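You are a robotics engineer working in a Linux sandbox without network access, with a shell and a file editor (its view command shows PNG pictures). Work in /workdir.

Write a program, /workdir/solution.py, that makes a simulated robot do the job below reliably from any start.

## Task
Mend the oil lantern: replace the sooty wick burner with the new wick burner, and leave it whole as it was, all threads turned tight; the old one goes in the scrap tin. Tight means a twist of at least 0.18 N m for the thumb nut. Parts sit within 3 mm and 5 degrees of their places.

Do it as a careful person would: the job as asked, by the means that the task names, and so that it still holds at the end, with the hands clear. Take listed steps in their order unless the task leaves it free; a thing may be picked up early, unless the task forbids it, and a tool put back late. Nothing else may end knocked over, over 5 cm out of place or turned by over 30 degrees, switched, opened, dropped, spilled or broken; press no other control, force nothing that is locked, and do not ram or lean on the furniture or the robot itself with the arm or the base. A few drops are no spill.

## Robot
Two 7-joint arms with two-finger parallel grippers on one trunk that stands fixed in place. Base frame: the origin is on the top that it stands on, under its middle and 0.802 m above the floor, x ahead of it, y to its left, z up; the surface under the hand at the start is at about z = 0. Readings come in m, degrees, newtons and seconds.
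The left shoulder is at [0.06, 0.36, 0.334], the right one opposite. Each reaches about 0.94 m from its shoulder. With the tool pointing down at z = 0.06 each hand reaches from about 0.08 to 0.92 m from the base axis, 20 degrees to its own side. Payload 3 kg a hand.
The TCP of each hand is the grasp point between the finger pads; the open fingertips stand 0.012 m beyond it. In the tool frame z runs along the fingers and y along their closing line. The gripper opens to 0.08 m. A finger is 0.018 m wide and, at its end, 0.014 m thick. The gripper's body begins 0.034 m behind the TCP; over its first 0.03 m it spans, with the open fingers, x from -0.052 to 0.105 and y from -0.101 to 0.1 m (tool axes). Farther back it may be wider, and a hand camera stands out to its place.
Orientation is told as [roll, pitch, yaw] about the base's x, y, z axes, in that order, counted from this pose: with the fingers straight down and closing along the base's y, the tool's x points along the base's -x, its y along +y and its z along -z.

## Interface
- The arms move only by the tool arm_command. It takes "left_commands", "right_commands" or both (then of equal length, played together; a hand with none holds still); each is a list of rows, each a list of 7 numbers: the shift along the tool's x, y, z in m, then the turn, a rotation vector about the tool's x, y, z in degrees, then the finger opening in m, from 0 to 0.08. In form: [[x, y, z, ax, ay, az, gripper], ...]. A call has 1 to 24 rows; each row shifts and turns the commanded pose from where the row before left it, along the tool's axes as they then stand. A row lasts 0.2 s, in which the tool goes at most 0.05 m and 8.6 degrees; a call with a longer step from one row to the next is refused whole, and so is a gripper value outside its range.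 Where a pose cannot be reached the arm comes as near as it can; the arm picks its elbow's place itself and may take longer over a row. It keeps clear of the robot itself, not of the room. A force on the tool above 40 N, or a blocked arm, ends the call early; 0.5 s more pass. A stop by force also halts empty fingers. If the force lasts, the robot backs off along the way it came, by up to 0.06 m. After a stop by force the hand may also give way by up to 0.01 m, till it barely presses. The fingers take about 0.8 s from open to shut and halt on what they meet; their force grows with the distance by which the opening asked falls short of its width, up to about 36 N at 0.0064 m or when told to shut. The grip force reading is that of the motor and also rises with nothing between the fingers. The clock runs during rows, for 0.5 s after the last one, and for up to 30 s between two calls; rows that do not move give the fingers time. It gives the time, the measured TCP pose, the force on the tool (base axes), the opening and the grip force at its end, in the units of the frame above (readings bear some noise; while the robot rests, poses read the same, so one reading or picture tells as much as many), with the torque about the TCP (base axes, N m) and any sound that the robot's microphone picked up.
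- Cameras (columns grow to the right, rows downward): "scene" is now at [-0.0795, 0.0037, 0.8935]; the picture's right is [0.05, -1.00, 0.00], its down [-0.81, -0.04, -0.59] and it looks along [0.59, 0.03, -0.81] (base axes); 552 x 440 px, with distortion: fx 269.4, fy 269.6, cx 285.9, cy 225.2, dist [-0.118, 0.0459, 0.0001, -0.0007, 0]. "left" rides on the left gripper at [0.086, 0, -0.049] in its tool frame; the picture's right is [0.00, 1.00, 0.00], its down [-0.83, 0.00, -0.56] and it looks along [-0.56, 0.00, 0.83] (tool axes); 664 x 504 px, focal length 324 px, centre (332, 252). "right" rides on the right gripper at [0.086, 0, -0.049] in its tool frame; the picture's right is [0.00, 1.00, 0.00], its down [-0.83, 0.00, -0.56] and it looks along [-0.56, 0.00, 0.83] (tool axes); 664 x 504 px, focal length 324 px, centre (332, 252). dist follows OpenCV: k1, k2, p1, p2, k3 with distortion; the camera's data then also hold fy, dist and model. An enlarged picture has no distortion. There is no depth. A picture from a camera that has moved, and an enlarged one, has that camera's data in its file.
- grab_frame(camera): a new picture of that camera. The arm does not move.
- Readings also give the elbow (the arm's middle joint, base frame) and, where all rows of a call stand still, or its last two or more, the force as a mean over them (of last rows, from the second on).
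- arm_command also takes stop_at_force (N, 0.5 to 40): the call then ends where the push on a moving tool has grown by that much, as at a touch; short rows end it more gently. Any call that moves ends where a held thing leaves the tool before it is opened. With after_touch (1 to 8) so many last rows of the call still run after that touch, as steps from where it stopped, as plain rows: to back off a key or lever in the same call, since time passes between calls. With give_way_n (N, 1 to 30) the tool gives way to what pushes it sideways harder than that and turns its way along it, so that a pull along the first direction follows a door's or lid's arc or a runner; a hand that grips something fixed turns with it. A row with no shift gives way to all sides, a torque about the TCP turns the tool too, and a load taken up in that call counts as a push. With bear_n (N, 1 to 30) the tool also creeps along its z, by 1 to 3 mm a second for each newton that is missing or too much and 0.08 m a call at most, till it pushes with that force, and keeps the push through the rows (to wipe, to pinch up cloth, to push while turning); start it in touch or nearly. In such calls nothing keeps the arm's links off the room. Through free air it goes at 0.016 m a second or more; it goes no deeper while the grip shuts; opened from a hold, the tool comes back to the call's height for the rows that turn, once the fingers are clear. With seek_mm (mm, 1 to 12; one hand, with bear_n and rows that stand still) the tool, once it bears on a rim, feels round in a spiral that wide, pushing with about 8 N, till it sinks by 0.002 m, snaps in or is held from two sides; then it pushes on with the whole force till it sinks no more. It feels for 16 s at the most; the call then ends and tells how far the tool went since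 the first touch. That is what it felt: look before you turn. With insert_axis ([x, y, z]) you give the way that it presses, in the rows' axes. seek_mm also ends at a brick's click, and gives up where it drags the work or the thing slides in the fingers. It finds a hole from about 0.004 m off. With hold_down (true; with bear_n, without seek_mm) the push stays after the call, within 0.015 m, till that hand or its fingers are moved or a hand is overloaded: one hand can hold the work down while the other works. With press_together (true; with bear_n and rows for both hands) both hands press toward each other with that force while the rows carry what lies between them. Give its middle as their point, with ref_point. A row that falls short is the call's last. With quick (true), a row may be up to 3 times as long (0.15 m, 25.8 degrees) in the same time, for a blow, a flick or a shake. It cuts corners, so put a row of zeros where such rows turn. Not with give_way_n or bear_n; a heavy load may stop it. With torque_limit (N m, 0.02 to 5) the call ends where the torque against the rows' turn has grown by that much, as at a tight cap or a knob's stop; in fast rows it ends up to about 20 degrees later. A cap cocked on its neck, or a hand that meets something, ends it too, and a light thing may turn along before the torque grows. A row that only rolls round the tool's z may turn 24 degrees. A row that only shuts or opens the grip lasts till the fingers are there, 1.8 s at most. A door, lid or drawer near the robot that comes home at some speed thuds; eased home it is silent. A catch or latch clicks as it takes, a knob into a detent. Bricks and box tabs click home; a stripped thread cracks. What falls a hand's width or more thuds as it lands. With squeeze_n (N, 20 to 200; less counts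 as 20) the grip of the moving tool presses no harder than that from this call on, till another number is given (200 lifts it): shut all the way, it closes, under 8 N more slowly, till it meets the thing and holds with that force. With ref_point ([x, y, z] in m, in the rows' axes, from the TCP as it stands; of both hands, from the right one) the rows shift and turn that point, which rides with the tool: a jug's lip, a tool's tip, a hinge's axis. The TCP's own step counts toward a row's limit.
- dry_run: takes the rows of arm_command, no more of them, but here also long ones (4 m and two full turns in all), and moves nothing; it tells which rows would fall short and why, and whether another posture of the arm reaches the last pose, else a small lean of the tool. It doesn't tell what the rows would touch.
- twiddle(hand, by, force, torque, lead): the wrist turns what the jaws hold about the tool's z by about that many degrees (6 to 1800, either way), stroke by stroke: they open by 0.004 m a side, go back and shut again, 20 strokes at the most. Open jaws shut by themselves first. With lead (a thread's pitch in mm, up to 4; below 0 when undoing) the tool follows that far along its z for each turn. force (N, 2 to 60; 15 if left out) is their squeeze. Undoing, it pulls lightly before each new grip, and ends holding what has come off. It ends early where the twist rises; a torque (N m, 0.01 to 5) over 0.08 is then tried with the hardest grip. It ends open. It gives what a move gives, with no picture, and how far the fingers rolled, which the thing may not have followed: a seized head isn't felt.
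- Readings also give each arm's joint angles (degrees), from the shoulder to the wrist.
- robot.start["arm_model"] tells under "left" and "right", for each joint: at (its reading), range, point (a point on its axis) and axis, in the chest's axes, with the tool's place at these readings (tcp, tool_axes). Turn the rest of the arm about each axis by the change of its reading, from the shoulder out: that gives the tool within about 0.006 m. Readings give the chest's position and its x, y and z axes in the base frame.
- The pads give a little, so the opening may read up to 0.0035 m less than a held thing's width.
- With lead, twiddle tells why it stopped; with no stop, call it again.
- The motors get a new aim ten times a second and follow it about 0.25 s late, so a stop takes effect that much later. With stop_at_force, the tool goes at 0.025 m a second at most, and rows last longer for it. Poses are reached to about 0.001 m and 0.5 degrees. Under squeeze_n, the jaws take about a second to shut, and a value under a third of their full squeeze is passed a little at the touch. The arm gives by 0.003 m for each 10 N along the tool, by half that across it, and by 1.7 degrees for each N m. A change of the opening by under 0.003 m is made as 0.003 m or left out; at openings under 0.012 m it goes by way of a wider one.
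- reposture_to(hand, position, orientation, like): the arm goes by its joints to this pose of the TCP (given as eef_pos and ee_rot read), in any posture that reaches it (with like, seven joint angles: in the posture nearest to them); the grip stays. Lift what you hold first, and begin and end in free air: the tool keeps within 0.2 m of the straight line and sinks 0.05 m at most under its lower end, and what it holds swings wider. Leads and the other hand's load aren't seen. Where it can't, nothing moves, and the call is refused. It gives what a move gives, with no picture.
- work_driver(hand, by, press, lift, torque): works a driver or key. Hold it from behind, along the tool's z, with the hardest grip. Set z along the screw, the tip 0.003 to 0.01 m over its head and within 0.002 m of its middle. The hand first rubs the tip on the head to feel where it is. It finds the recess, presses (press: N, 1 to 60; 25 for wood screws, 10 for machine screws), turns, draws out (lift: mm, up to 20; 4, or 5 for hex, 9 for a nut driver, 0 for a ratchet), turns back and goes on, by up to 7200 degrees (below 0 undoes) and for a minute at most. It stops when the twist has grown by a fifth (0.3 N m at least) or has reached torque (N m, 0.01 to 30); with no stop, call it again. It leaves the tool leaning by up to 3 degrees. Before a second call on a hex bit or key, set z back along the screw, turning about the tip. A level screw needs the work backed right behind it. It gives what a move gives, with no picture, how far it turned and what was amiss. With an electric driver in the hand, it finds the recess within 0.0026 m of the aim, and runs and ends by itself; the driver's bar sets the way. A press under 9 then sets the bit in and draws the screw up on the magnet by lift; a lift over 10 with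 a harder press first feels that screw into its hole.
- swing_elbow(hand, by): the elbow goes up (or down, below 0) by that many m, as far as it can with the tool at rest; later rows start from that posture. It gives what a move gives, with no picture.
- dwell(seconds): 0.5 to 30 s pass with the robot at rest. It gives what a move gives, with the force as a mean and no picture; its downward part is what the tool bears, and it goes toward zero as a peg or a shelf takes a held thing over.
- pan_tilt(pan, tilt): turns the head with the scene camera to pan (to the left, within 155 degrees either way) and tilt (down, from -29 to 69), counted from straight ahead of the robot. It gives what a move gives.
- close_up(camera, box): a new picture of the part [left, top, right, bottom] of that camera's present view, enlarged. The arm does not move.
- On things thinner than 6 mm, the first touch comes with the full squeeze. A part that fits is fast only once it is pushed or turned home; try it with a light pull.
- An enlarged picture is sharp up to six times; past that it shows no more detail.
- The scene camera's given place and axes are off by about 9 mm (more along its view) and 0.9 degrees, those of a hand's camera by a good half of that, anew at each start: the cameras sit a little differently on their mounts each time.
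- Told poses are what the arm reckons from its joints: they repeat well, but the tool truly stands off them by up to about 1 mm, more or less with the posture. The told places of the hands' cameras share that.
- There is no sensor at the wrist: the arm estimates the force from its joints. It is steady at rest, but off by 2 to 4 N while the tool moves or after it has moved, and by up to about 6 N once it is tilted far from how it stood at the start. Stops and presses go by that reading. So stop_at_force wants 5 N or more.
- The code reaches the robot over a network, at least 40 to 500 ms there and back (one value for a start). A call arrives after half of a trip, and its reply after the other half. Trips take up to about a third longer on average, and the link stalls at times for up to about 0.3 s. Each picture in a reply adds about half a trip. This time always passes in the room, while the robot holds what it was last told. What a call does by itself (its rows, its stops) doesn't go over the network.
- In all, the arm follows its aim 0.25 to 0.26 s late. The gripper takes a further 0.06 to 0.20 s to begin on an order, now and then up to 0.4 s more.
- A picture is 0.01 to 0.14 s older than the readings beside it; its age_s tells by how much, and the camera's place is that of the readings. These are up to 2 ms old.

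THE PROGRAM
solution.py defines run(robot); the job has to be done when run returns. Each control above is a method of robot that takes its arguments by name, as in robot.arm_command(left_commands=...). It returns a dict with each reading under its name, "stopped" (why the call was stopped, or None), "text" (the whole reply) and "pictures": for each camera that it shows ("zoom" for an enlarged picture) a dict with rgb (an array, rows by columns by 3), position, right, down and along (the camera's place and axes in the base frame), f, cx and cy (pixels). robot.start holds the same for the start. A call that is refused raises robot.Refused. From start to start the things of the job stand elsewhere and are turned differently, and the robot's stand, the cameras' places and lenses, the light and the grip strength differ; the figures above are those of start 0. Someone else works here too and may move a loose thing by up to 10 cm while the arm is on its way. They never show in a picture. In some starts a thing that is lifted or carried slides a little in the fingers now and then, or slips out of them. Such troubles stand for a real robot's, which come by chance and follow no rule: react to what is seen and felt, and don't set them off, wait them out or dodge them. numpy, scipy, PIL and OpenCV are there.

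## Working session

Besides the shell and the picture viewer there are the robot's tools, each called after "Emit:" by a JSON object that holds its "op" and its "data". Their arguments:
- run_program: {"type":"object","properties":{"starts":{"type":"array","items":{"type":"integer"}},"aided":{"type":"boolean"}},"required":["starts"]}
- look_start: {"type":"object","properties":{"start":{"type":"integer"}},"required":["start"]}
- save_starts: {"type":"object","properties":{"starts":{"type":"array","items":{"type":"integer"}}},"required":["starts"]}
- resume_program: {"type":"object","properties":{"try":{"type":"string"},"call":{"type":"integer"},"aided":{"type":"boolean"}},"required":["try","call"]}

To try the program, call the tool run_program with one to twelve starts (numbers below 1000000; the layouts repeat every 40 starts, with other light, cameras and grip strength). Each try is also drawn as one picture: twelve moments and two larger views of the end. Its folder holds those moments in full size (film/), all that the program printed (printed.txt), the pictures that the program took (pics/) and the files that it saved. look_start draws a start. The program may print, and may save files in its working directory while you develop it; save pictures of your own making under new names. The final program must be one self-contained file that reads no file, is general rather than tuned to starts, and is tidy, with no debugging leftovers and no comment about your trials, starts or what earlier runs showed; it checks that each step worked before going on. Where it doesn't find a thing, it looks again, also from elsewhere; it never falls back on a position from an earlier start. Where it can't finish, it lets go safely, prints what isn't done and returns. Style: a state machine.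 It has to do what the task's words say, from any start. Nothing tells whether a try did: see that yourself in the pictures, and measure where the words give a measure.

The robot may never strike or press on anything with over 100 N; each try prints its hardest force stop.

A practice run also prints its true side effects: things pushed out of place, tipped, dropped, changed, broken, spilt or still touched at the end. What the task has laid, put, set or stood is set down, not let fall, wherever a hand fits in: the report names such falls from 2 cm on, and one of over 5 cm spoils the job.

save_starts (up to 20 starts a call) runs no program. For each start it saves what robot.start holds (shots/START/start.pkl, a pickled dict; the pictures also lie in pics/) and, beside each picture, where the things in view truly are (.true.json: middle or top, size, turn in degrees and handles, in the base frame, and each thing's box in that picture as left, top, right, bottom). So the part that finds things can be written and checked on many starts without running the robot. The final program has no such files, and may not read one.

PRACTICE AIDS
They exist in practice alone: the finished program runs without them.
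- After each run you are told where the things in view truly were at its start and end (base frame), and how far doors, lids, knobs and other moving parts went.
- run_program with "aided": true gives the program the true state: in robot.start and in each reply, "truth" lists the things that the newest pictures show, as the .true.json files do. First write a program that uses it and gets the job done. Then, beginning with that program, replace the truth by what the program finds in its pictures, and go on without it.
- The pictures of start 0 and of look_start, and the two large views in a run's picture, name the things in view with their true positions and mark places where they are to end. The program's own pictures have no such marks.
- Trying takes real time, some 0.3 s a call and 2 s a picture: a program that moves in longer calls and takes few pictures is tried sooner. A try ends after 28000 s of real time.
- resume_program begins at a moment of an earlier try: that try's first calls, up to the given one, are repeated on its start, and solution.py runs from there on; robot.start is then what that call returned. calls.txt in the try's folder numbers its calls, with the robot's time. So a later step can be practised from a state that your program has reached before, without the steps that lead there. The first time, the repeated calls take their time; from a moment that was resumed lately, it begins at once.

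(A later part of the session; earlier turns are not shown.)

```bash
cd /workdir; sed -n 420,800p solution.py
```

```text
# --------------------------------------------------------------------------------------------- arm

TOOL_AXES = np.array([-1, 1, -1])
FULLY_OPEN = 0.08
PALM, WRIST = 0.034, 0.21  # behind the TCP
FOREARM_END = np.array([(0.088 + 0.058 * x, y, 0.058 * z)  # from the wrist: back, to the left and up
                        for x, z in unit(np.arange(180, 361, 30)) for y in np.arange(-0.06, 0.11, 0.027)])


class Hand:
    """Moves one hand, and keeps count of the pose that it was last told to take (its aim)."""

    def __init__(self, robot, side):
        self.robot, self.side, self.reply = robot, side, robot.start
        self.aim = self.pose
        self.gap = FULLY_OPEN
        self.rows = []

    def reading(self, name):
        return np.array(self.reply[f"{self.side}_{name}"])

    @property
    def pose(self):
        return stance(self.reading("eef_pos"), *self.reading("ee_rot")[::-1])

    @property
    def width(self):
        return float(self.reading("width"))

    def row(self, shift=(0, 0, 0), turn=(0, 0, 0)):
        shift, turn = np.round(shift, 4), np.round(turn, 2)
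        self.rows.append([*map(float, shift * TOOL_AXES), *map(float, turn * TOOL_AXES), self.gap])
        self.aim = self.aim @ rigid(shift, turn)

    def row_to(self, pose):
        step = inv(self.aim) @ pose
        self.row(step[:3, 3], Rotation.from_matrix(step[:3, :3]).as_rotvec(degrees=True))

    def send(self, **options):
        """Plays the rows that were lined up; tells whether the call was stopped."""
        rows, self.rows = self.rows, []
        self.reply = self.robot.arm_command(**{f"{self.side}_commands": rows}, **options)
        stopped = self.reply["stopped"]
        if stopped and "row's line" in stopped:
            self.aim[2, 3] = self.pose[2, 3]
        elif stopped:
            self.aim = self.pose
        return bool(stopped)

    def move(self, target, pace=0.04, **options):
        """Goes straight to the target, easing in and out; tells whether it fell short.

        Half of what the hand misses its aim by is made good in the next move.
        """
        for _ in range(5):
            start = coordinates(self.aim)
            way = coordinates(target) - start
            count = max(norm(way[:3]) / pace, norm(way[3:]) / 7.5)
            part = 1 / max(np.ceil(count / 19), 1)
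            shares = np.r_[1, 2, np.full(int(count * part), 3), 2, 1] if count > 0.5 else np.ones(1)
            for share in np.cumsum(shares) / shares.sum():
                point = start + share * part * way
                self.row_to(stance(point[:3], *point[3:]))
            self.row()
            if self.send(**options):
                return True
            miss = coordinates(self.pose) - coordinates(self.aim)
            arrived = norm(miss[:3]) < 0.002 and norm(miss[3:]) < 1.5
            point = coordinates(self.aim) + (0.5 if arrived else 1) * miss
            self.aim = stance(point[:3], *point[3:])
            if arrived and part == 1:
                return False
        return True

    def reposture(self, place, joints):
        self.reply = self.robot.reposture_to(hand=self.side, position=list(place), orientation=[0, 0, 0],
                                             like=list(joints))
        self.aim = self.pose

    def press(self, depth, force):
        """Feels its way straight down; tells whether it met anything."""
        count = int(np.clip(depth / 0.0015, 1, 22))
        for _ in range(count):
            self.row_to(raised(self.aim, -depth / count))
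        self.row()
        return self.send(stop_at_force=force)

    def grip(self, gap, **options):
        self.gap = gap
        self.row()
        self.row()
        self.send(**options)
        return self.width

    def roll(self, angle, step=22.5):
        count = int(np.ceil(abs(angle) / step - 1e-6))
        for _ in range(count):
            self.row(turn=(0, 0, angle / count))
        self.row()


@lru_cache
def hand_outside(gap):
    """Points on the outside of the hand and the wrist, and the bounding planes of each part, in the hand's frame."""
    finger = ((0, PALM), (0, -0.012), (0.018, -0.012), (0.032, 0.008), (0.048, 0.024))
    fingers = [[(x, side * (gap / 2 + y), z) for x in (-0.009, 0.009) for y, z in finger] for side in (-1, 1)]
    body = lattice((-0.032, 0, 0.032), ticks(0.104, 0.013), (PALM, 0.08))
    keel = ((-0.105, 0.08), (-0.105, 0.056), (-0.09, 0.047), (-0.07, 0.036),
            (-0.05, PALM), (0.052, 0.05), (0.052, 0.08))
    spine = [(x, y, z) for x, z in keel for y in (-0.022, 0, 0.022)]
    wrist = [(*0.06 * way, z) for way in unit(np.arange(0, 360, 20)) for z in (0.11, 0.15, 0.19, 0.23, 0.27)]
    parts = (*fingers, body, spine, wrist)
    return np.vstack(parts), [ConvexHull(part).equations for part in parts]


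def finger_faces(gap):
    """The sides of the two fingers that face the camera, in the hand's frame."""
    face = np.array([(0, -0.012), (0.014, -0.012), (0.07, 0.04), (0.03, 0.04), (0, 0.012)]) + (gap / 2, 0)
    return [np.c_[np.full(len(face), -0.009), face * (side, 1)] for side in (-1, 1)]


# ------------------------------------------------------------------------------------------- bench

REACH = 0.77  # from the shoulder, with the fingers straight down and the elbow well up
STROKE = 90  # of the wrist on a nut
PITCHES = np.arange(-33, 58, 3)  # at which the hand stays clear of the board at its lowest grip
LEANS = (-33, -15, 0, 15, 30, 45)  # pitches that are tried for getting at a thing
CLUTTER_TOP = LEVEL + 0.011
AIRSPACE = BOARD_HALF + (0.14, 0.08)  # over and round the board, free of furniture


def best_pitch(kind, grasp):
    """The pitch of the hand at which a thing held like this is best set down, and what is then amiss.

    Upright is best, on its side comes next, and upside down is the worst that is stable.
    """
    tilts = np.array([tilt_of(stance((0, 0, 0), pitch=pitch) @ grasp) for pitch in PITCHES])
    amiss = np.min([40 * tilts / kind.rights, *(2 * abs(tilts - rest) + 0.45 * rest for rest in kind.rests)], 0)
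    amiss += 0.05 * abs(PITCHES)
    return PITCHES[amiss.argmin()], amiss.min()


class Thing:
    """A part of the lantern, with its seat there."""

    def __init__(self, name, kind, seat, fitted=True):
        self.name, self.kind, self.seat, self.fitted = name, kind, rigid(seat), fitted
        self.pose = None  # where it was last seen off its seat
        self.spot = None  # where it is to be parked
        self.rise = 0.0  # how far a nut has come up its stud
        self.astray = False  # it may lie anywhere and any way up
        self.fell = False  # it came to lie where it does by a fall
        self.missed = 0  # how often it was looked for in vain since it was last held


class Bench:
    """What is known of the things on the work board, and of the room that they leave the hand."""

    def __init__(self, shoulder):
        self.shoulder = shoulder
        self.board = self.lantern = self.tin = None
        self.clutter = np.zeros((0, 2))  # places on the board that are not bare
        self.blocked = []  # poses that the hand did not get to
        self.nuts = [Thing(f"{which} thumb nut", NUT, (x, 0, PLATE_TOP))
                     for which, x in (("first", -POST_X), ("second", POST_X))]
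        self.hood = Thing("hood", HOOD, (0, 0, POST_TOP))
        self.chimney = Thing("chimney", CHIMNEY, (0, 0, DECK))
        self.old = Thing("sooty burner", OLD_BURNER, (0, 0, DECK))
        self.new = Thing("new burner", NEW_BURNER, (0, 0, DECK), fitted=False)
        self.things = [*self.nuts, self.hood, self.chimney, self.old, self.new]

    def all_over(self, margin=0.0):
        return carry(self.board, lattice(np.arange(-0.15 - margin, 0.2 + margin, 0.1), ticks(0.4 + margin, 0.1)))

    def seat_of(self, thing):
        return self.lantern @ raised(thing.seat, thing.rise)

    def pose_of(self, thing):
        return self.seat_of(thing) if thing.fitted else thing.pose

    def lantern_shape(self):
        shape = FRAME + ([] if self.old.fitted or self.new.fitted else SOCKET)
        for nut in self.nuts:
            if not nut.fitted:
                shape.append(stud(PLATE_TOP if self.hood.fitted else POST_TOP, nut.seat[0, 3]))
        for thing in self.things:
            if thing.fitted:
                shape += placed(thing.kind.shape, raised(thing.seat, thing.rise), thing not in (self.old, self.chimney))
        return shape

    def lantern_top(self):
        return LEVEL + (POST_TOP + HOOD.height if self.hood.fitted else STUD_TOP)

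    def ways_to_lie(self, thing, places, tilts):
        """Poses in which a fallen thing may have come to rest: at these places, or on the lantern."""
        ledges = carry(self.lantern, lattice((-0.04, 0.04), (0,), (DECK + 0.004, PLATE_TOP)))
        return [resting(thing.kind, place, tilt, heading) for place in (*places, *ledges) for tilt in tilts
                for heading in np.arange(0, 360, 15 if thing.kind.height > 0.05 or thing is self.hood else 30)
                if tilt % 180 or not heading or (thing is self.hood and heading < 180)]

    def could_rest(self, thing, pose):
        """Whether a thing at this pose would neither be sunk in what bears it nor float."""
        middle, bottom = points_of(thing.kind.shape, pose).mean(0), lowest(thing.kind.shape, pose)
        floor = LEVEL * (abs(carry(inv(self.board), middle)[:2]) < BOARD_HALF - 0.02).all()
        return bottom > floor - 0.004 and (bottom < LEVEL + TIN_RIM or norm((middle - self.lantern[:3, 3])[:2]) < 0.08)

    def is_seated(self, thing):
        off = inv(self.lantern @ thing.seat) @ thing.pose
        square = abs(off[1, 0]) < 0.1 or thing is not self.hood
        down = off[2, 3] < 0.003 + THREAD_LENGTH * (thing.kind is NUT)
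        return square and down and tilt_of(off) < 8 and norm(off[:2, 3]) < 0.003

    def is_in_tin(self, thing):
        middle = carry(inv(self.tin) @ thing.pose, (0, 0, thing.kind.height / 2))
        return (abs(middle[:2]) < TIN_HALF - 0.01).all()

    def stands_free(self, thing):
        """Whether the thing stands upright on the board where the hand can take it from straight above."""
        foot = thing.pose[:3, 3]
        hand = stance(foot + (0, 0, thing.kind.grip), self.pick_yaw(thing))
        room = self.clearance(hand, thing.kind.gap, self.obstacles(thing))
        return tilt_of(thing.pose) < 12 and abs(foot[2] - LEVEL) < 0.003 and room > 0.004

    def obstacles(self, but, place=None):
        """Upright cylinders, as x, y, top and radius, round everything but one thing; of the clutter, what is near."""
        rim = [(x, y) for x in ticks(TIN_HALF[0], 0.013) for y in (-TIN_HALF[1], TIN_HALF[1])]
        rim += [(x, y) for x in (-TIN_HALF[0], TIN_HALF[0]) for y in ticks(TIN_HALF[1], 0.0125)]
        found = [(self.tin, (x, y, TIN_RIM), 0.007) for x, y in rim]
        found += [(self.lantern, (0, 0, DECK), BASE_RADIUS), (self.lantern, (0, 0, RING_TOP), 0.032)]
        for thing in self.things:
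            if thing is not but:
                pose, kind = self.pose_of(thing), thing.kind
                found.append((pose, (0, 0, kind.height), KNOB_RADIUS if thing is self.hood else kind.radius))
                if thing is self.hood:
                    found += [(pose, (x, y, 0.004), 0.017) for x in ticks(0.052, 0.026) for y in (-0.015, 0.015)]
        near = norm(self.clutter - (self.pose_of(but)[:3, 3] if place is None else place)[:2], axis=1) < 0.11
        return np.array([(*carry(pose, top), radius) for pose, top, radius in found]
                        + [(x, y, CLUTTER_TOP, 0.0035) for x, y in self.clutter[near]])

    def forearm_points(self, pose):
        """Points round the end of the forearm, which stands off the hand's axis toward the shoulder."""
        wrist, axis = carry(pose, (0, 0, WRIST)), pose[:3, 2]
        back = np.r_[self.shoulder - wrist[:2], 0]
        left = np.cross(back, axis) / norm(np.cross(back, axis))
        return wrist + FOREARM_END @ np.array([np.cross(axis, left), left, axis])

    def clearance(self, pose, gap, obstacles):
        """The room that the hand has at this pose and opening, within the arm's reach and the wrist's travel.

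        Whatever stands between the board and the robot counts as a steep slope. Beyond the board's
        airspace, and where the hand was stopped before, there is little room.
        """
        points, parts = hand_outside(gap)
        points = np.vstack([carry(pose, points), self.forearm_points(pose)])
        posts = carry(inv(pose) @ self.lantern, POSTS)
        aside = norm(points[:, None, :2] - obstacles[:, :2], axis=2) - obstacles[:, 3]
        above = points[:, None, 2] - obstacles[:, 2]
        local = carry(inv(self.board), points)
        inside = (AIRSPACE - abs(np.c_[local[:, 0].clip(0), local[:, 1]])).min()
        marks, (yaw, pitch, _) = lattice((-0.1, 0), (-0.05, 0.05), (0, WRIST)), angles(pose)
        return min(np.maximum(aside, 10 * above).min(), 0.005 + max(inside, 0.05 * inside),
                   *((posts @ planes[:, :3].T + planes[:, 3]).max(1).min() - 0.005 for planes in parts),
                   *(0.1 * abs(carry(pose, marks) - carry(other, marks)).max() - 0.003 for other in self.blocked),
                   np.maximum((abs(local[:, :2]) - BOARD_HALF).max(1), 10 * local[:, 2]).min(),
                   (local[:, 0] + BOARD_HALF[0] + 0.03 + 0.4 * local[:, 2]).min(),
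                   self.spare_reach(pose),
                   0.003 * (yaw - self.bearing(pose[:3, 3]) + 107 + min(pitch, 0)))

    def bearing(self, place):
        return heading_of(place[:2] - self.shoulder)

    def spare_reach(self, pose):
        return REACH + 0.01 - norm(carry(pose, (0, 0, WRIST))[:2] - self.shoulder)

    def drawn_in(self, place, distance):
        """The nearest place that is no farther than this from the shoulder."""
        distance = min(norm(place[:2] - self.shoulder), distance)
        return np.r_[self.shoulder + distance * unit(self.bearing(place)), place[2]]

    def within_wrist(self, place, yaws, sweep=0):
        """Those of these yaws, and of their opposites, that the wrist can take at this place."""
        low, high = max(self.bearing(place) - 105, -115) + sweep, min(self.bearing(place) + 195, 225) - sweep
        return [yaw for yaw in np.add.outer(yaws, (-360, -180, 0, 180, 360)).ravel() if low <= yaw <= high]

    def best_yaw(self, foot, thing, yaws=None, sweep=0):
        """The yaw that suits the wrist and leaves the upright hand most room."""
        bearing, obstacles = self.bearing(foot), self.obstacles(thing, foot)

        def merit(yaw):
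            room = self.clearance(raised(stance(foot, yaw), thing.kind.grip), thing.kind.gap, obstacles)
            return min(room, 0.025) - 2e-5 * abs(yaw - bearing)

        return max(self.within_wrist(foot, bearing + ticks(80, 10) if yaws is None else yaws, sweep), key=merit)

    def pick_yaw(self, thing):
        return self.best_yaw(thing.pose[:3, 3], thing, [yaw_of(thing.pose) + 90] if thing is self.hood else None)

    def seat_yaw(self, thing):
        """The yaw at which the hand gets at a thing on the lantern, past the posts and the knob."""
        turns = (90,) if thing is self.hood else (0,) if thing.kind is NUT else (-35, 35)
        return self.best_yaw(self.seat_of(thing)[:3, 3], thing, yaw_of(self.lantern) + np.array(turns),
                             sweep=STROKE / 2 * (thing.kind is NUT))

    def leaning(self, place, yaw):
        """The pose of the hand at a place, or as near as it gets, with the fingers leaning outward if it is far."""
        place = self.drawn_in(place, REACH + 0.11)
        lean = 250 * max(norm(place[:2] - self.shoulder) - REACH + 0.01, 0)
        return rigid(place, (*lean * unit(self.bearing(place) - 90), 0)) @ stance((0, 0, 0), yaw)

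    def way_to_take(self, thing):
        """The pose of the hand round a thing however it lies, or None if there is no room for one.

        The closing line is level, and square to the thing's axis if that can be. The more of its fall
        can be undone with that grip, the better.
        """
        pose, kind, obstacles = thing.pose, thing.kind, self.obstacles(thing)
        place, ways = grip_point(kind, pose), []
        for yaw in self.within_wrist(place, heading_of(pose[:3, 2]) + np.arange(0, 180, 10)):
            askew = abs(unit(yaw + 90) @ pose[:2, 2]) + (thing is self.hood) * abs(unit(yaw + 90) @ pose[:2, 1])
            for pitch, lift in product(LEANS, (0, 0.008)):
                hand = stance(place + (0, 0, lift), yaw, pitch)
                grasp = inv(hand) @ pose
                if (askew > kind.askew or points_of(kind.shape, grasp)[:, 2].max() > PALM - 0.002
                        or thing is self.hood and tilt_of(grasp) > 97):
                    continue
                room = min(self.clearance(hand @ rigid((0, 0, back)), kind.gap, obstacles) for back in (0, 0.025, 0.05))
                amiss = abs(pitch) if thing is self.old else best_pitch(kind, grasp)[1] + 0.1 * abs(pitch)
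                amiss += 100 * askew + 0.02 * abs(yaw - self.bearing(place)) + 3e3 * lift
                if room > -0.002:
                    ways.append((amiss + 3e4 * max(0.005 - room, 0), hand))
        return min(ways, key=lambda way: way[0], default=(0, None))[1]

    def way_to_tip(self, hood):
        """The poses between which the shut fingers press a long edge of the upturned hood down and out, or None."""
        obstacles, ways = self.obstacles(hood), []
        for side in (-1, 1):
            edge, way = carry(hood.pose, (0, 0.025 * side, 0)), np.r_[unit(heading_of(side * hood.pose[:3, 1])), -1]
            start = edge + (0, 0, 0.021)
            end = start + way * (start[2] - lowest(HOOD.shape, hood.pose) - 0.022)
            for yaw in self.within_wrist(edge, [heading_of(way)]):
                poses = self.leaning(start, yaw), self.leaning(end, yaw)
                room = min(self.clearance(pose, 0.0, obstacles) for pose in poses)
                if room > 0:
                    ways.append((min(room, 0.02) - edge[2], poses))
        return max(ways, key=lambda way: way[0], default=(0, None))[1]

    def way_to_shove(self, thing):
        """The poses between which the shut fingers push a thing out of a corner, the way it is least apt to roll."""
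        pose, obstacles, points = thing.pose, self.obstacles(thing), points_of(thing.kind.shape, thing.pose)
        middle = carry(pose, (0, 0, 0 if thing is self.hood else thing.kind.height / 2))
        middle[2] = max(middle[2], points[:, 2].min() + LOWEST_GRIP, points[:, 2].max() - PALM + 0.004)
        radius = norm((points - middle)[:, :2], axis=1).max()
        with_thing = np.vstack([obstacles, (*middle[:2], points[:, 2].max(), radius)])
        in_the_way = obstacles[obstacles[:, 2] > points[:, 2].min() + 0.003]
        posts = carry(self.lantern, POSTS)
        axis = pose[:3, 1 if thing is self.hood else 2]
        ways = []
        for turn in np.arange(0, 360, 20):
            way = np.r_[unit(heading_of(axis) + turn), 0]
            start, end, goal = middle - (radius + 0.035) * way, middle + 0.01 * way, middle + (radius + 0.03) * way
            space = min((norm(in_the_way[:, :2] - goal[:2], axis=1) - in_the_way[:, 3]).min(),
                        4 * (norm(posts - (middle + goal) / 2, axis=1).min() - radius),
                        (BOARD_HALF - abs(carry(inv(self.board), goal)[:2])).min(), 0.08)
            for yaw, pitch in product(self.within_wrist(middle, heading_of(way) + np.arange(0, 180, 30)), LEANS):
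                poses = [stance(place, yaw, pitch) for place in np.linspace(start, end, 6)]
                room = self.clearance(poses[0], 0.0, with_thing)
                for along in poses[:0:-1]:
                    room = min(room, self.clearance(along, 0.0, obstacles)) if room > -0.002 else room
                if room > -0.002:
                    merit = 20 * min(room, 0.005) + space - 0.1 * abs(np.cross(axis, way)[2]) - 1e-4 * abs(pitch)
                    ways.append((merit, (poses[0], poses[-1])))
        if not ways:
            raise Setback(f"there is no room to get at the {thing.name}")
        return max(ways, key=lambda way: way[0])[1]

    def open_cells(self, thing, step=0.01, briefly=False):
        """Places on the board, and how much room to spare this thing and the hand round it would have there.

        Briefly, it may also lie where others are to be parked.
```

```bash
cd /workdir; sed -n 800,1200p solution.py
```

```text
        Briefly, it may also lie where others are to be parked.
        """
        depths = np.arange(0.09 - BOARD_HALF[0], BOARD_HALF[0] - 0.05, step)
        cells = carry(self.board, lattice(depths, ticks(0.4, step)))
        xy, own = cells[:, :2], thing.kind
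        taken = [(self.lantern[:2, 3], BASE_RADIUS, STUD_TOP), (self.tin[:2, 3], norm(TIN_HALF), TIN_RIM)]
        taken += [(pose[:2, 3], 0.02, 0) for pose in self.blocked]
        for other in self.things:
            place = other.spot if other.fitted else other.pose[:3, 3]
            if other is not thing and place is not None and not (briefly and other.fitted):
                taken.append((place[:2], other.kind.radius, other.kind.height))
        room = np.minimum(REACH - 0.02 - norm(xy - self.shoulder, axis=1),
                          (BOARD_HALF - abs(carry(inv(self.board), cells)[:, :2])).min(1) - own.radius - 0.025)
        for place, radius, height in taken:
            apart = max(radius + own.radius + 0.04,
                        (0.12 + radius) * (height > 0.05), (0.12 + own.radius) * (own.height > 0.05))
            room = np.minimum(room, norm(xy - place, axis=1) - apart)
        if len(self.clutter):
            room = np.minimum(room, norm(xy[:, None] - self.clutter, axis=2).min(1) - own.radius - 0.03)
        return cells, room

    def free_spot(self, thing):
        cells, room = self.open_cells(thing)
        return cells[np.argmax(np.minimum(room, 0.005) - 0.02 * norm(cells - self.lantern[:3, 3], axis=1))]

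    def way_to_stand(self, thing, grasp):
        """The pose of the hand that sets a stray thing down in the open.

        The thing comes upright if this grip allows it. Else it is laid with room for a grip that will,
        even if it rolls a little.
        """
        kind, pitch = thing.kind, best_pitch(thing.kind, grasp)[0]
        down = stance((0, 0, 0), pitch=pitch)
        middle = carry(down @ grasp, (0, 0, kind.height / 2))
        down[:3, 3] = *-middle[:2], max(-lowest(kind.shape, down @ grasp), LOWEST_GRIP) + 0.002
        laid, poses = down @ grasp, [down]
        if laid[2, 2] < 0.5:
            again = stance(grip_point(kind, laid), heading_of(-laid[:3, 2]), PITCHES[0])
            poses += [again @ rigid((0, rolled, 0)) for rolled in (-0.025, 0.025)]
        cells, room = self.open_cells(thing, 0.025, briefly=len(poses) > 1)
        ways = []
        for index in np.argsort(-room)[:150]:
            obstacles = self.obstacles(thing, cells[index])
            for turn in np.arange(-75, 91 if abs(pitch) > 35 else 166, 30):
                if (turn + yaw_of(poses[-1]) + 60) % 360 < 230:
                    frame = stance(cells[index], self.bearing(cells[index]) + turn)
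                    spare = min(self.clearance(frame @ pose, kind.gap, obstacles) for pose in poses)
                    ways.append((min(spare, 0.018) + 0.1 * min(room[index], 0.02) - 1e-5 * abs(turn), frame @ down))
        return max(ways, key=lambda way: way[0])[1]


# --------------------------------------------------------------------------------------------- job

class State(Enum):
    SURVEY = auto()
    CALIBRATE = auto()
    TAKE_STOCK = auto()
    NEXT_TASK = auto()
    UNSCREW = auto()
    TAKE_OFF = auto()
    APPROACH = auto()
    PICK_UP = auto()
    PARK = auto()
    SCRAP = auto()
    FIT = auto()
    SCREW_DOWN = auto()
    TIGHTEN = auto()
    INSPECT = auto()
    FIND_LANTERN = auto()
    HUNT = auto()
    RETRIEVE = auto()
    SHOVE = auto()
    STAND_UP = auto()
    TURN_BACK = auto()
    GIVE_UP = auto()
    WITHDRAW = auto()
    DONE = auto()


Task = namedtuple("Task", "thing goal")

SURVEY_PLACES = [(0.47, -0.33, 0.42), (0.47, -0.15, 0.42), (0.47, 0.03, 0.42)]
EASY_PLACE, EASY_POSTURE = (0.72, -0.36, 0.33), (0, 24, 0, 88, 0, 68, 0)
IDLE_PLACE = (0.42, 0.47, 0.42)  # of the left hand
PECKS = [rigid((*0.00045 * np.sqrt(k) * unit(137.5 * k), 0), (0, 0, (0, 0.8, -0.8)[k % 3])) for k in range(14)]
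TIGHT = 0.2  # N m
MAX_TURN = 22  # by which the lantern may be left turned
MAX_VISITS = 16  # to one state, for one task
MAX_SETBACKS = 40


class Job:
    """The state machine. Each state is the method of that name, and gives the state to go on with."""

    def __init__(self, robot):
        self.robot = robot
        self.hand = Hand(robot, "right")
        shoulder = np.add(robot.start["chest position"], robot.start["arm_model"]["right"]["point"][0])
        self.bench = bench = Bench(shoulder[:2])
        self.mount, self.grey = np.eye(4), np.full(3, 180.0)
        self.overview, self.offsets, self.doubtful = [], [], []
        self.held, self.grasp = None, None
        self.first_yaw, self.lantern_lost = None, False
        self.visits, self.setbacks = Counter(), 0
        self.tasks = [Task(thing, State.PARK) for thing in (*bench.nuts, bench.hood, bench.chimney)]
        self.tasks += [Task(bench.old, State.SCRAP)]
        self.tasks += [Task(thing, State.FIT) for thing in (bench.new, bench.chimney, bench.hood, *bench.nuts)]

    def run(self):
        state = State.SURVEY
        while state is not State.DONE:
            self.visits[state] += state is not State.NEXT_TASK
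            if self.visits[state] > MAX_VISITS:
                state = State.DONE if state is State.WITHDRAW else State.GIVE_UP
                continue
            try:
                state = getattr(self, state.name.lower())()
            except (Setback, ValueError, self.robot.Refused) as trouble:
                print(f"{state.name}: {trouble}")
                state = self.after_setback(state)

    def after_setback(self, state):
        self.hand.rows, self.hand.aim = [], self.hand.pose
        self.setbacks += 1
        if state is State.WITHDRAW:
            return state
        if self.setbacks > MAX_SETBACKS:
            return State.GIVE_UP
        return State.SURVEY if self.bench.tin is None else State.NEXT_TASK

    def task_done(self):
        self.tasks.pop(0)
        self.visits.clear()
        self.doubtful, self.bench.blocked = [], []
        return State.NEXT_TASK

    # ---- looking

    def look(self):
        """Takes a picture. The camera's told place is rid of its steady offset from the arm's readings."""
        picture = self.robot.grab_frame(camera="right")["pictures"]["right"]
        self.offsets.append(picture["position"] - carry(self.hand.pose, LENS))
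        hand = rigid(self.offsets[-1] - np.median(self.offsets, 0)) @ self.hand.pose
        view = View(picture, hand, self.mount, self.grey)
        for face in finger_faces(self.hand.width):
            view.screen(carry(hand, face))
        return view

    def look_at(self, place, yaw):
        """Takes a picture of a place from a little way off, at this yaw. The hand stays over the board."""
        board = self.bench.board
        spot = carry(inv(board), np.r_[place[:2] - 0.06 * unit(yaw), self.travel_height()])
        spot[:2] = spot[:2].clip(0.03 - BOARD_HALF, BOARD_HALF + (0.04, -0.03))
        self.travel(self.bench.leaning(carry(board, spot), yaw))
        return self.look()

    def look_around(self, place, turn=0):
        return [self.look_at(place, self.bench.bearing(place) + turn + side) for side in (-70, 40, 150)]

    def look_over_table(self):
        views = []
        for place in sorted(SURVEY_PLACES, key=lambda place: norm(place - self.hand.aim[:3, 3])):
            self.travel(stance(place))
            views.append(self.look())
        return views

    def see_lantern(self, view):
        """Brings the lantern's pose up to date; tells how far it was off."""
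        shape, before = self.bench.lantern_shape(), self.bench.lantern
        seen = fit([view], shape, before, TURNING, spans=(4, 3, 2))
        if seen.quality < 0.6:
            guesses = [before @ stance((0, 0, 0), turn) for turn in ticks(20, 4)]
            other = locate([view], shape, guesses, lattice(ticks(0.02, 0.002), ticks(0.02, 0.002)), TURNING, blur=2)
            seen = max(seen, other, key=lambda sighting: sighting.quality)
        if seen.quality < 0.48:
            self.lantern_lost = True
            raise Setback("the lantern is not where it was")
        self.bench.lantern = seen.pose
        return norm((seen.pose - before)[:2, 3])

    def see_held(self, view):
        """Measures how the held thing sits in the fingers, then screens it off in the view."""
        thing, hand = self.held, view.hand
        shifts = lattice(ticks(0.006, 0.001), (0,), ticks(0.009, 0.001)) @ hand[:3, :3].T
        slack = np.array((0.001, 0.005, 0.005, 3, 1, 3) if thing.kind is HOOD else (0.005, 0.001, 0.005, 0.3, 2, 0))
        seen = locate([view], thing.kind.shape, [hand @ self.grasp], shifts, slack * (1, 1, 1, 0, 0, 1), blur=2)
        guesses = [hand @ stance((0, 0, 0), yaw, pitch) @ self.grasp
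                   for pitch in ticks(21, 3) for yaw in ticks(28 * (thing.kind is HOOD), 4)]
        swung = locate([view], thing.kind.shape, guesses, shifts, slack, blur=2, tries=6)
        if swung.quality > seen.quality + 0.08:
            seen = swung
        if seen.quality < max(thing.kind.sure, 0.3):
            thing.astray = True
            raise Setback(f"cannot make out the {thing.name} in the fingers")
        self.grasp = inv(hand) @ seen.pose
        for part in thing.kind.shape:
            view.screen(carry(seen.pose, part.points))

    def see_standing(self, thing, view, leeway=0.02):
        """Checks that a loose, upright thing stands about where it should, and brings its pose up to date."""
        yaws = yaw_of(thing.pose) + ticks(20, 10) if thing.kind is HOOD else None
        seen = search([view], thing.kind.silhouette, [thing.pose[:3, 3]], yaws, reach=0.013)
        if seen.quality < thing.kind.sure or norm((seen.pose - thing.pose)[:2, 3]) > leeway:
            thing.astray = True
            thing.missed += 1
            raise Setback(f"the {thing.name} does not stand where it should")
        thing.pose = seen.pose

    def see_seated(self, thing, views):
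        """Measures a thing on its seat; gives its pose."""
        seen = fit(views, thing.kind.shape, self.bench.seat_of(thing), RISING, (10, 6, 3, 2))
        if seen.quality < 0.75 * thing.kind.sure:
            thing.pose, thing.fitted, thing.astray = self.bench.seat_of(thing), False, True
            self.lantern_lost = True
            raise Setback(f"cannot make out the {thing.name} on its seat")
        if thing.kind is NUT:
            thing.rise = seen.pose[2, 3] - (self.bench.lantern @ thing.seat)[2, 3]
        return seen.pose

    def see_fallen(self, thing, views, places, tilts=range(0, 181, 30)):
        """Seeks a thing any way up, at these places and on the lantern, but not where its like are known to be."""
        bench, shape, cue = self.bench, thing.kind.silhouette, thing.kind.shape[0].cue
        seated = fit(views, thing.kind.shape, bench.seat_of(thing), RISING, (6, 4, 3, 2))
        avoid = [points_of(other.kind.shape, bench.pose_of(other)).mean(0) for other in bench.things
                 if other is not thing and other.kind.shape[0].cue == cue]
        if cue in ("green", "glass"):
            greens = placed(FRAME, bench.lantern)
            if thing is not bench.hood:
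                greens += placed(HOOD.shape, bench.pose_of(bench.hood))
            for view, part in product(views, greens):
                view.paint_out(part.points)

        def credible(pose):
            in_view = sum(view.shows(view.pixels(points_of(shape, pose))).mean() for view in views)
            return bench.could_rest(thing, pose) * min(in_view / 2, 1)

        offsets = ticks(0.05, 0.004)
        seen = locate(views, shape, bench.ways_to_lie(thing, places, tilts), lattice(offsets, offsets), FREE,
                      tries=24, avoid=avoid + self.doubtful, credible=credible)
        if seated.quality > max(seen.quality - 0.05, thing.kind.plain):
            return seated
        return seen._replace(pose=right_way_up(seen.pose, thing.pose)) if thing is bench.chimney else seen

    # ---- moving

    def travel_height(self):
        return self.bench.lantern_top() + 0.025 + (norm(self.grasp[:3, 3]) if self.held else 0.012)

    def go(self, target, pace=0.04, **options):
        """Goes straight to the target; where it is stopped, it backs away along the way it came."""
        start = self.hand.aim
        stopped = self.hand.move(target, min(pace, 0.02) if self.held else pace, **options)
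        self.check_grip()
        if stopped:
            self.bench.blocked.append(target)
            self.hand.move(start, 0.01, stop_at_force=20)
            raise Setback("the hand was stopped on its way")

    def rise(self, pace=0.04):
        if self.hand.aim[2, 3] < self.travel_height() - 0.002:
            self.go(raised(self.hand.aim, self.travel_height() - self.hand.aim[2, 3]), pace)

    def travel(self, target):
        """Goes up, across over the top of the lantern, and down to the target. Far out, the hand comes in to turn."""
        self.rise()
        bench, start, end = self.bench, self.hand.aim, raised(target, max(self.travel_height() - target[2, 3], 0))
        way = np.linspace(coordinates(start), coordinates(end), 9)[1:-1]
        if any(bench.spare_reach(stance(point[:3], *point[3:])) < -0.01 for point in way):
            for pose in (start, end):
                self.go(stance(bench.drawn_in(pose[:3, 3], REACH - 0.03), yaw_of(pose)))
        self.go(end)
        if target[2, 3] < self.travel_height() - 0.001:
            self.go(target)

    def unwind(self):
        """Brings the arm back to an easy posture, high over the table, if its elbow or wrist has wound round."""
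        joints = self.hand.reading("joint angles")
        if abs(joints[2]) > (60 if self.held else 35) or not -205 < joints[6] < 115:
            self.rise()
            self.hand.move(stance(EASY_PLACE), 0.02)
            with suppress(self.robot.Refused):
                self.hand.reposture(EASY_PLACE, EASY_POSTURE)
            self.check_grip()

    def check_grip(self):
        thing = self.held
        if thing and ("left the tool" in str(self.hand.reply["stopped"]) or self.hand.width < 0.45 * thing.kind.width):
            self.held, thing.pose, thing.astray, thing.fell = None, self.hand.pose @ self.grasp, True, True
            raise Setback(f"the {thing.name} slipped out of the fingers")

    def pinch(self, thing):
        width = self.hand.grip(0.0, squeeze_n=thing.kind.squeeze)
        if abs(width - thing.kind.width) > (0.5 * thing.kind.width if thing.astray else 0.004):
            thing.astray = not thing.fitted
            self.lantern_lost |= thing.fitted
            raise Setback(f"the fingers did not close on the {thing.name}")
        return width

    def take(self, thing, pose, target):
        """Brings the open fingers round the thing at this pose, takes hold of it and lifts it, unless it is caught."""
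        self.go(target, 0.005, stop_at_force=8)
        self.pinch(thing)
        self.now_holding(thing, pose)
        caught = self.hand.move(self.hand.aim @ rigid((0, 0, 0.05 if thing.astray else 0.02)), 0.003, stop_at_force=10)
        self.check_grip()
        if caught:
            self.hand.move(target, 0.003, stop_at_force=20)
            self.open_fingers()
            thing.astray = self.lantern_lost = True
            raise Setback(f"the {thing.name} is caught on something")
        self.rise(0.01)

    def now_holding(self, thing, pose):
        if thing.kind is not HOOD and not thing.astray:
            pose = stance(pose[:3, 3], yaw_of(self.hand.pose))
        self.held, self.grasp = thing, inv(self.hand.pose) @ pose
        thing.pose, thing.fitted, thing.fell, thing.missed = pose, False, False, 0

    def lower(self, target, beyond=0.002):
        """Lowers the held thing till it bears, twice if that was early; tells how far above the target that was."""
        for _ in range(2):
            self.hand.press(self.hand.aim[2, 3] - target[2, 3] + beyond, 5)
            self.check_grip()
            short = self.hand.pose[2, 3] - target[2, 3]
            if short < 0.0015:
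                break
        return short

    def set_down(self, target, floor):
        """Sets the held thing down by touch, on a floor at this height, with the hand over this target.

        If it touches early at one place after another, nothing is in its way: it has slid down in the fingers.
        """
        thing, leeway = self.held, 0.012 * min(1 + len(self.bench.blocked), 5)
        gap = min(lowest(thing.kind.shape, target @ self.grasp), target[2, 3] - 0.015) - floor
        target = raised(target, -gap)
        self.travel(raised(target, leeway + 0.035))
        self.go(raised(target, leeway + 0.01), 0.005, stop_at_force=8)
        if self.lower(target, 0.008) > leeway:
            self.bench.blocked.append(target)
            raise Setback(f"the {thing.name} touches down too early")
        pose = self.hand.pose @ self.grasp
        thing.pose = pose if thing.astray else stance((*pose[:2, 3], floor), yaw_of(pose))
        self.let_go()

    def open_fingers(self):
        self.hand.row_to(raised(self.hand.aim, max(self.hand.pose[2, 3] - self.hand.aim[2, 3], 0)))
        self.hand.grip(self.held.kind.gap)
        self.held = None

    def let_go(self):
        kind = self.held.kind
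        self.open_fingers()
        self.go(raised(self.hand.aim, kind.height - kind.grip + 0.035), 0.01)

    def holding_at(self, pose, yaw):
        """The pose of the hand, at about this yaw, that brings the held thing to that upright pose."""
        return stance(pose[:3, 3], yaw + 90 * round(yaw_of(self.grasp) / 90)) @ inv(self.grasp)

    def hover_over(self, thing):
        self.travel(stance(thing.pose[:3, 3] + (0, 0, thing.kind.height + 0.035), self.bench.pick_yaw(thing)))

    def hover_at_seat(self, thing, turn=0):
        """Brings the hand over a thing's seat and checks where the lantern is; gives the yaw to work at.

        With something in it, the hand goes a little farther, so that the camera sees past that.
        """
        bench, beyond = self.bench, rigid((0.025 + 0.3 * thing.kind.height if self.held else 0, 0, 0))
        for _ in range(3):
            over = *bench.seat_of(thing)[:2, 3], self.travel_height()
            self.travel(stance(over, bench.seat_yaw(thing) + turn) @ beyond)
            view = self.look()
            if self.held:
                self.see_held(view)
            if self.see_lantern(view) < 0.004:
                return bench.seat_yaw(thing) + turn
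        raise Setback("the lantern does not keep still")

    def feel_in(self, target, lead_in):
        """Tries the held thing on its seat at one spot after another; tells whether it went in."""
        for peck in PECKS:
            above = raised(target, lead_in + 0.004) @ peck
            if self.hand.aim[2, 3] < above[2, 3]:
                self.go(raised(self.hand.aim, above[2, 3] - self.hand.aim[2, 3]), 0.002)
            self.go(raised(above, 0.001), 0.002, stop_at_force=8)
            short = self.lower(target)
            if short < min(0.45 * lead_in, 0.003):
                return True
            if short > lead_in + 0.003:
                break
        return False

    def dip_in(self, target):
        """Leads the chimney into its ring edge first, so that the ring's wall centres it; tells whether it went in."""
        edge = target @ self.grasp @ rigid((0, 0.0275, 0))

        def tilted(slide, lift, tilt):
            return edge @ rigid((0, slide, lift), (-tilt, 0, 0)) @ inv(edge) @ target

        self.go(tilted(-0.004, CHIMNEY.lead_in + 0.004, 10), 0.003, stop_at_force=8)
        self.lower(tilted(-0.004, 0.005, 10))
```

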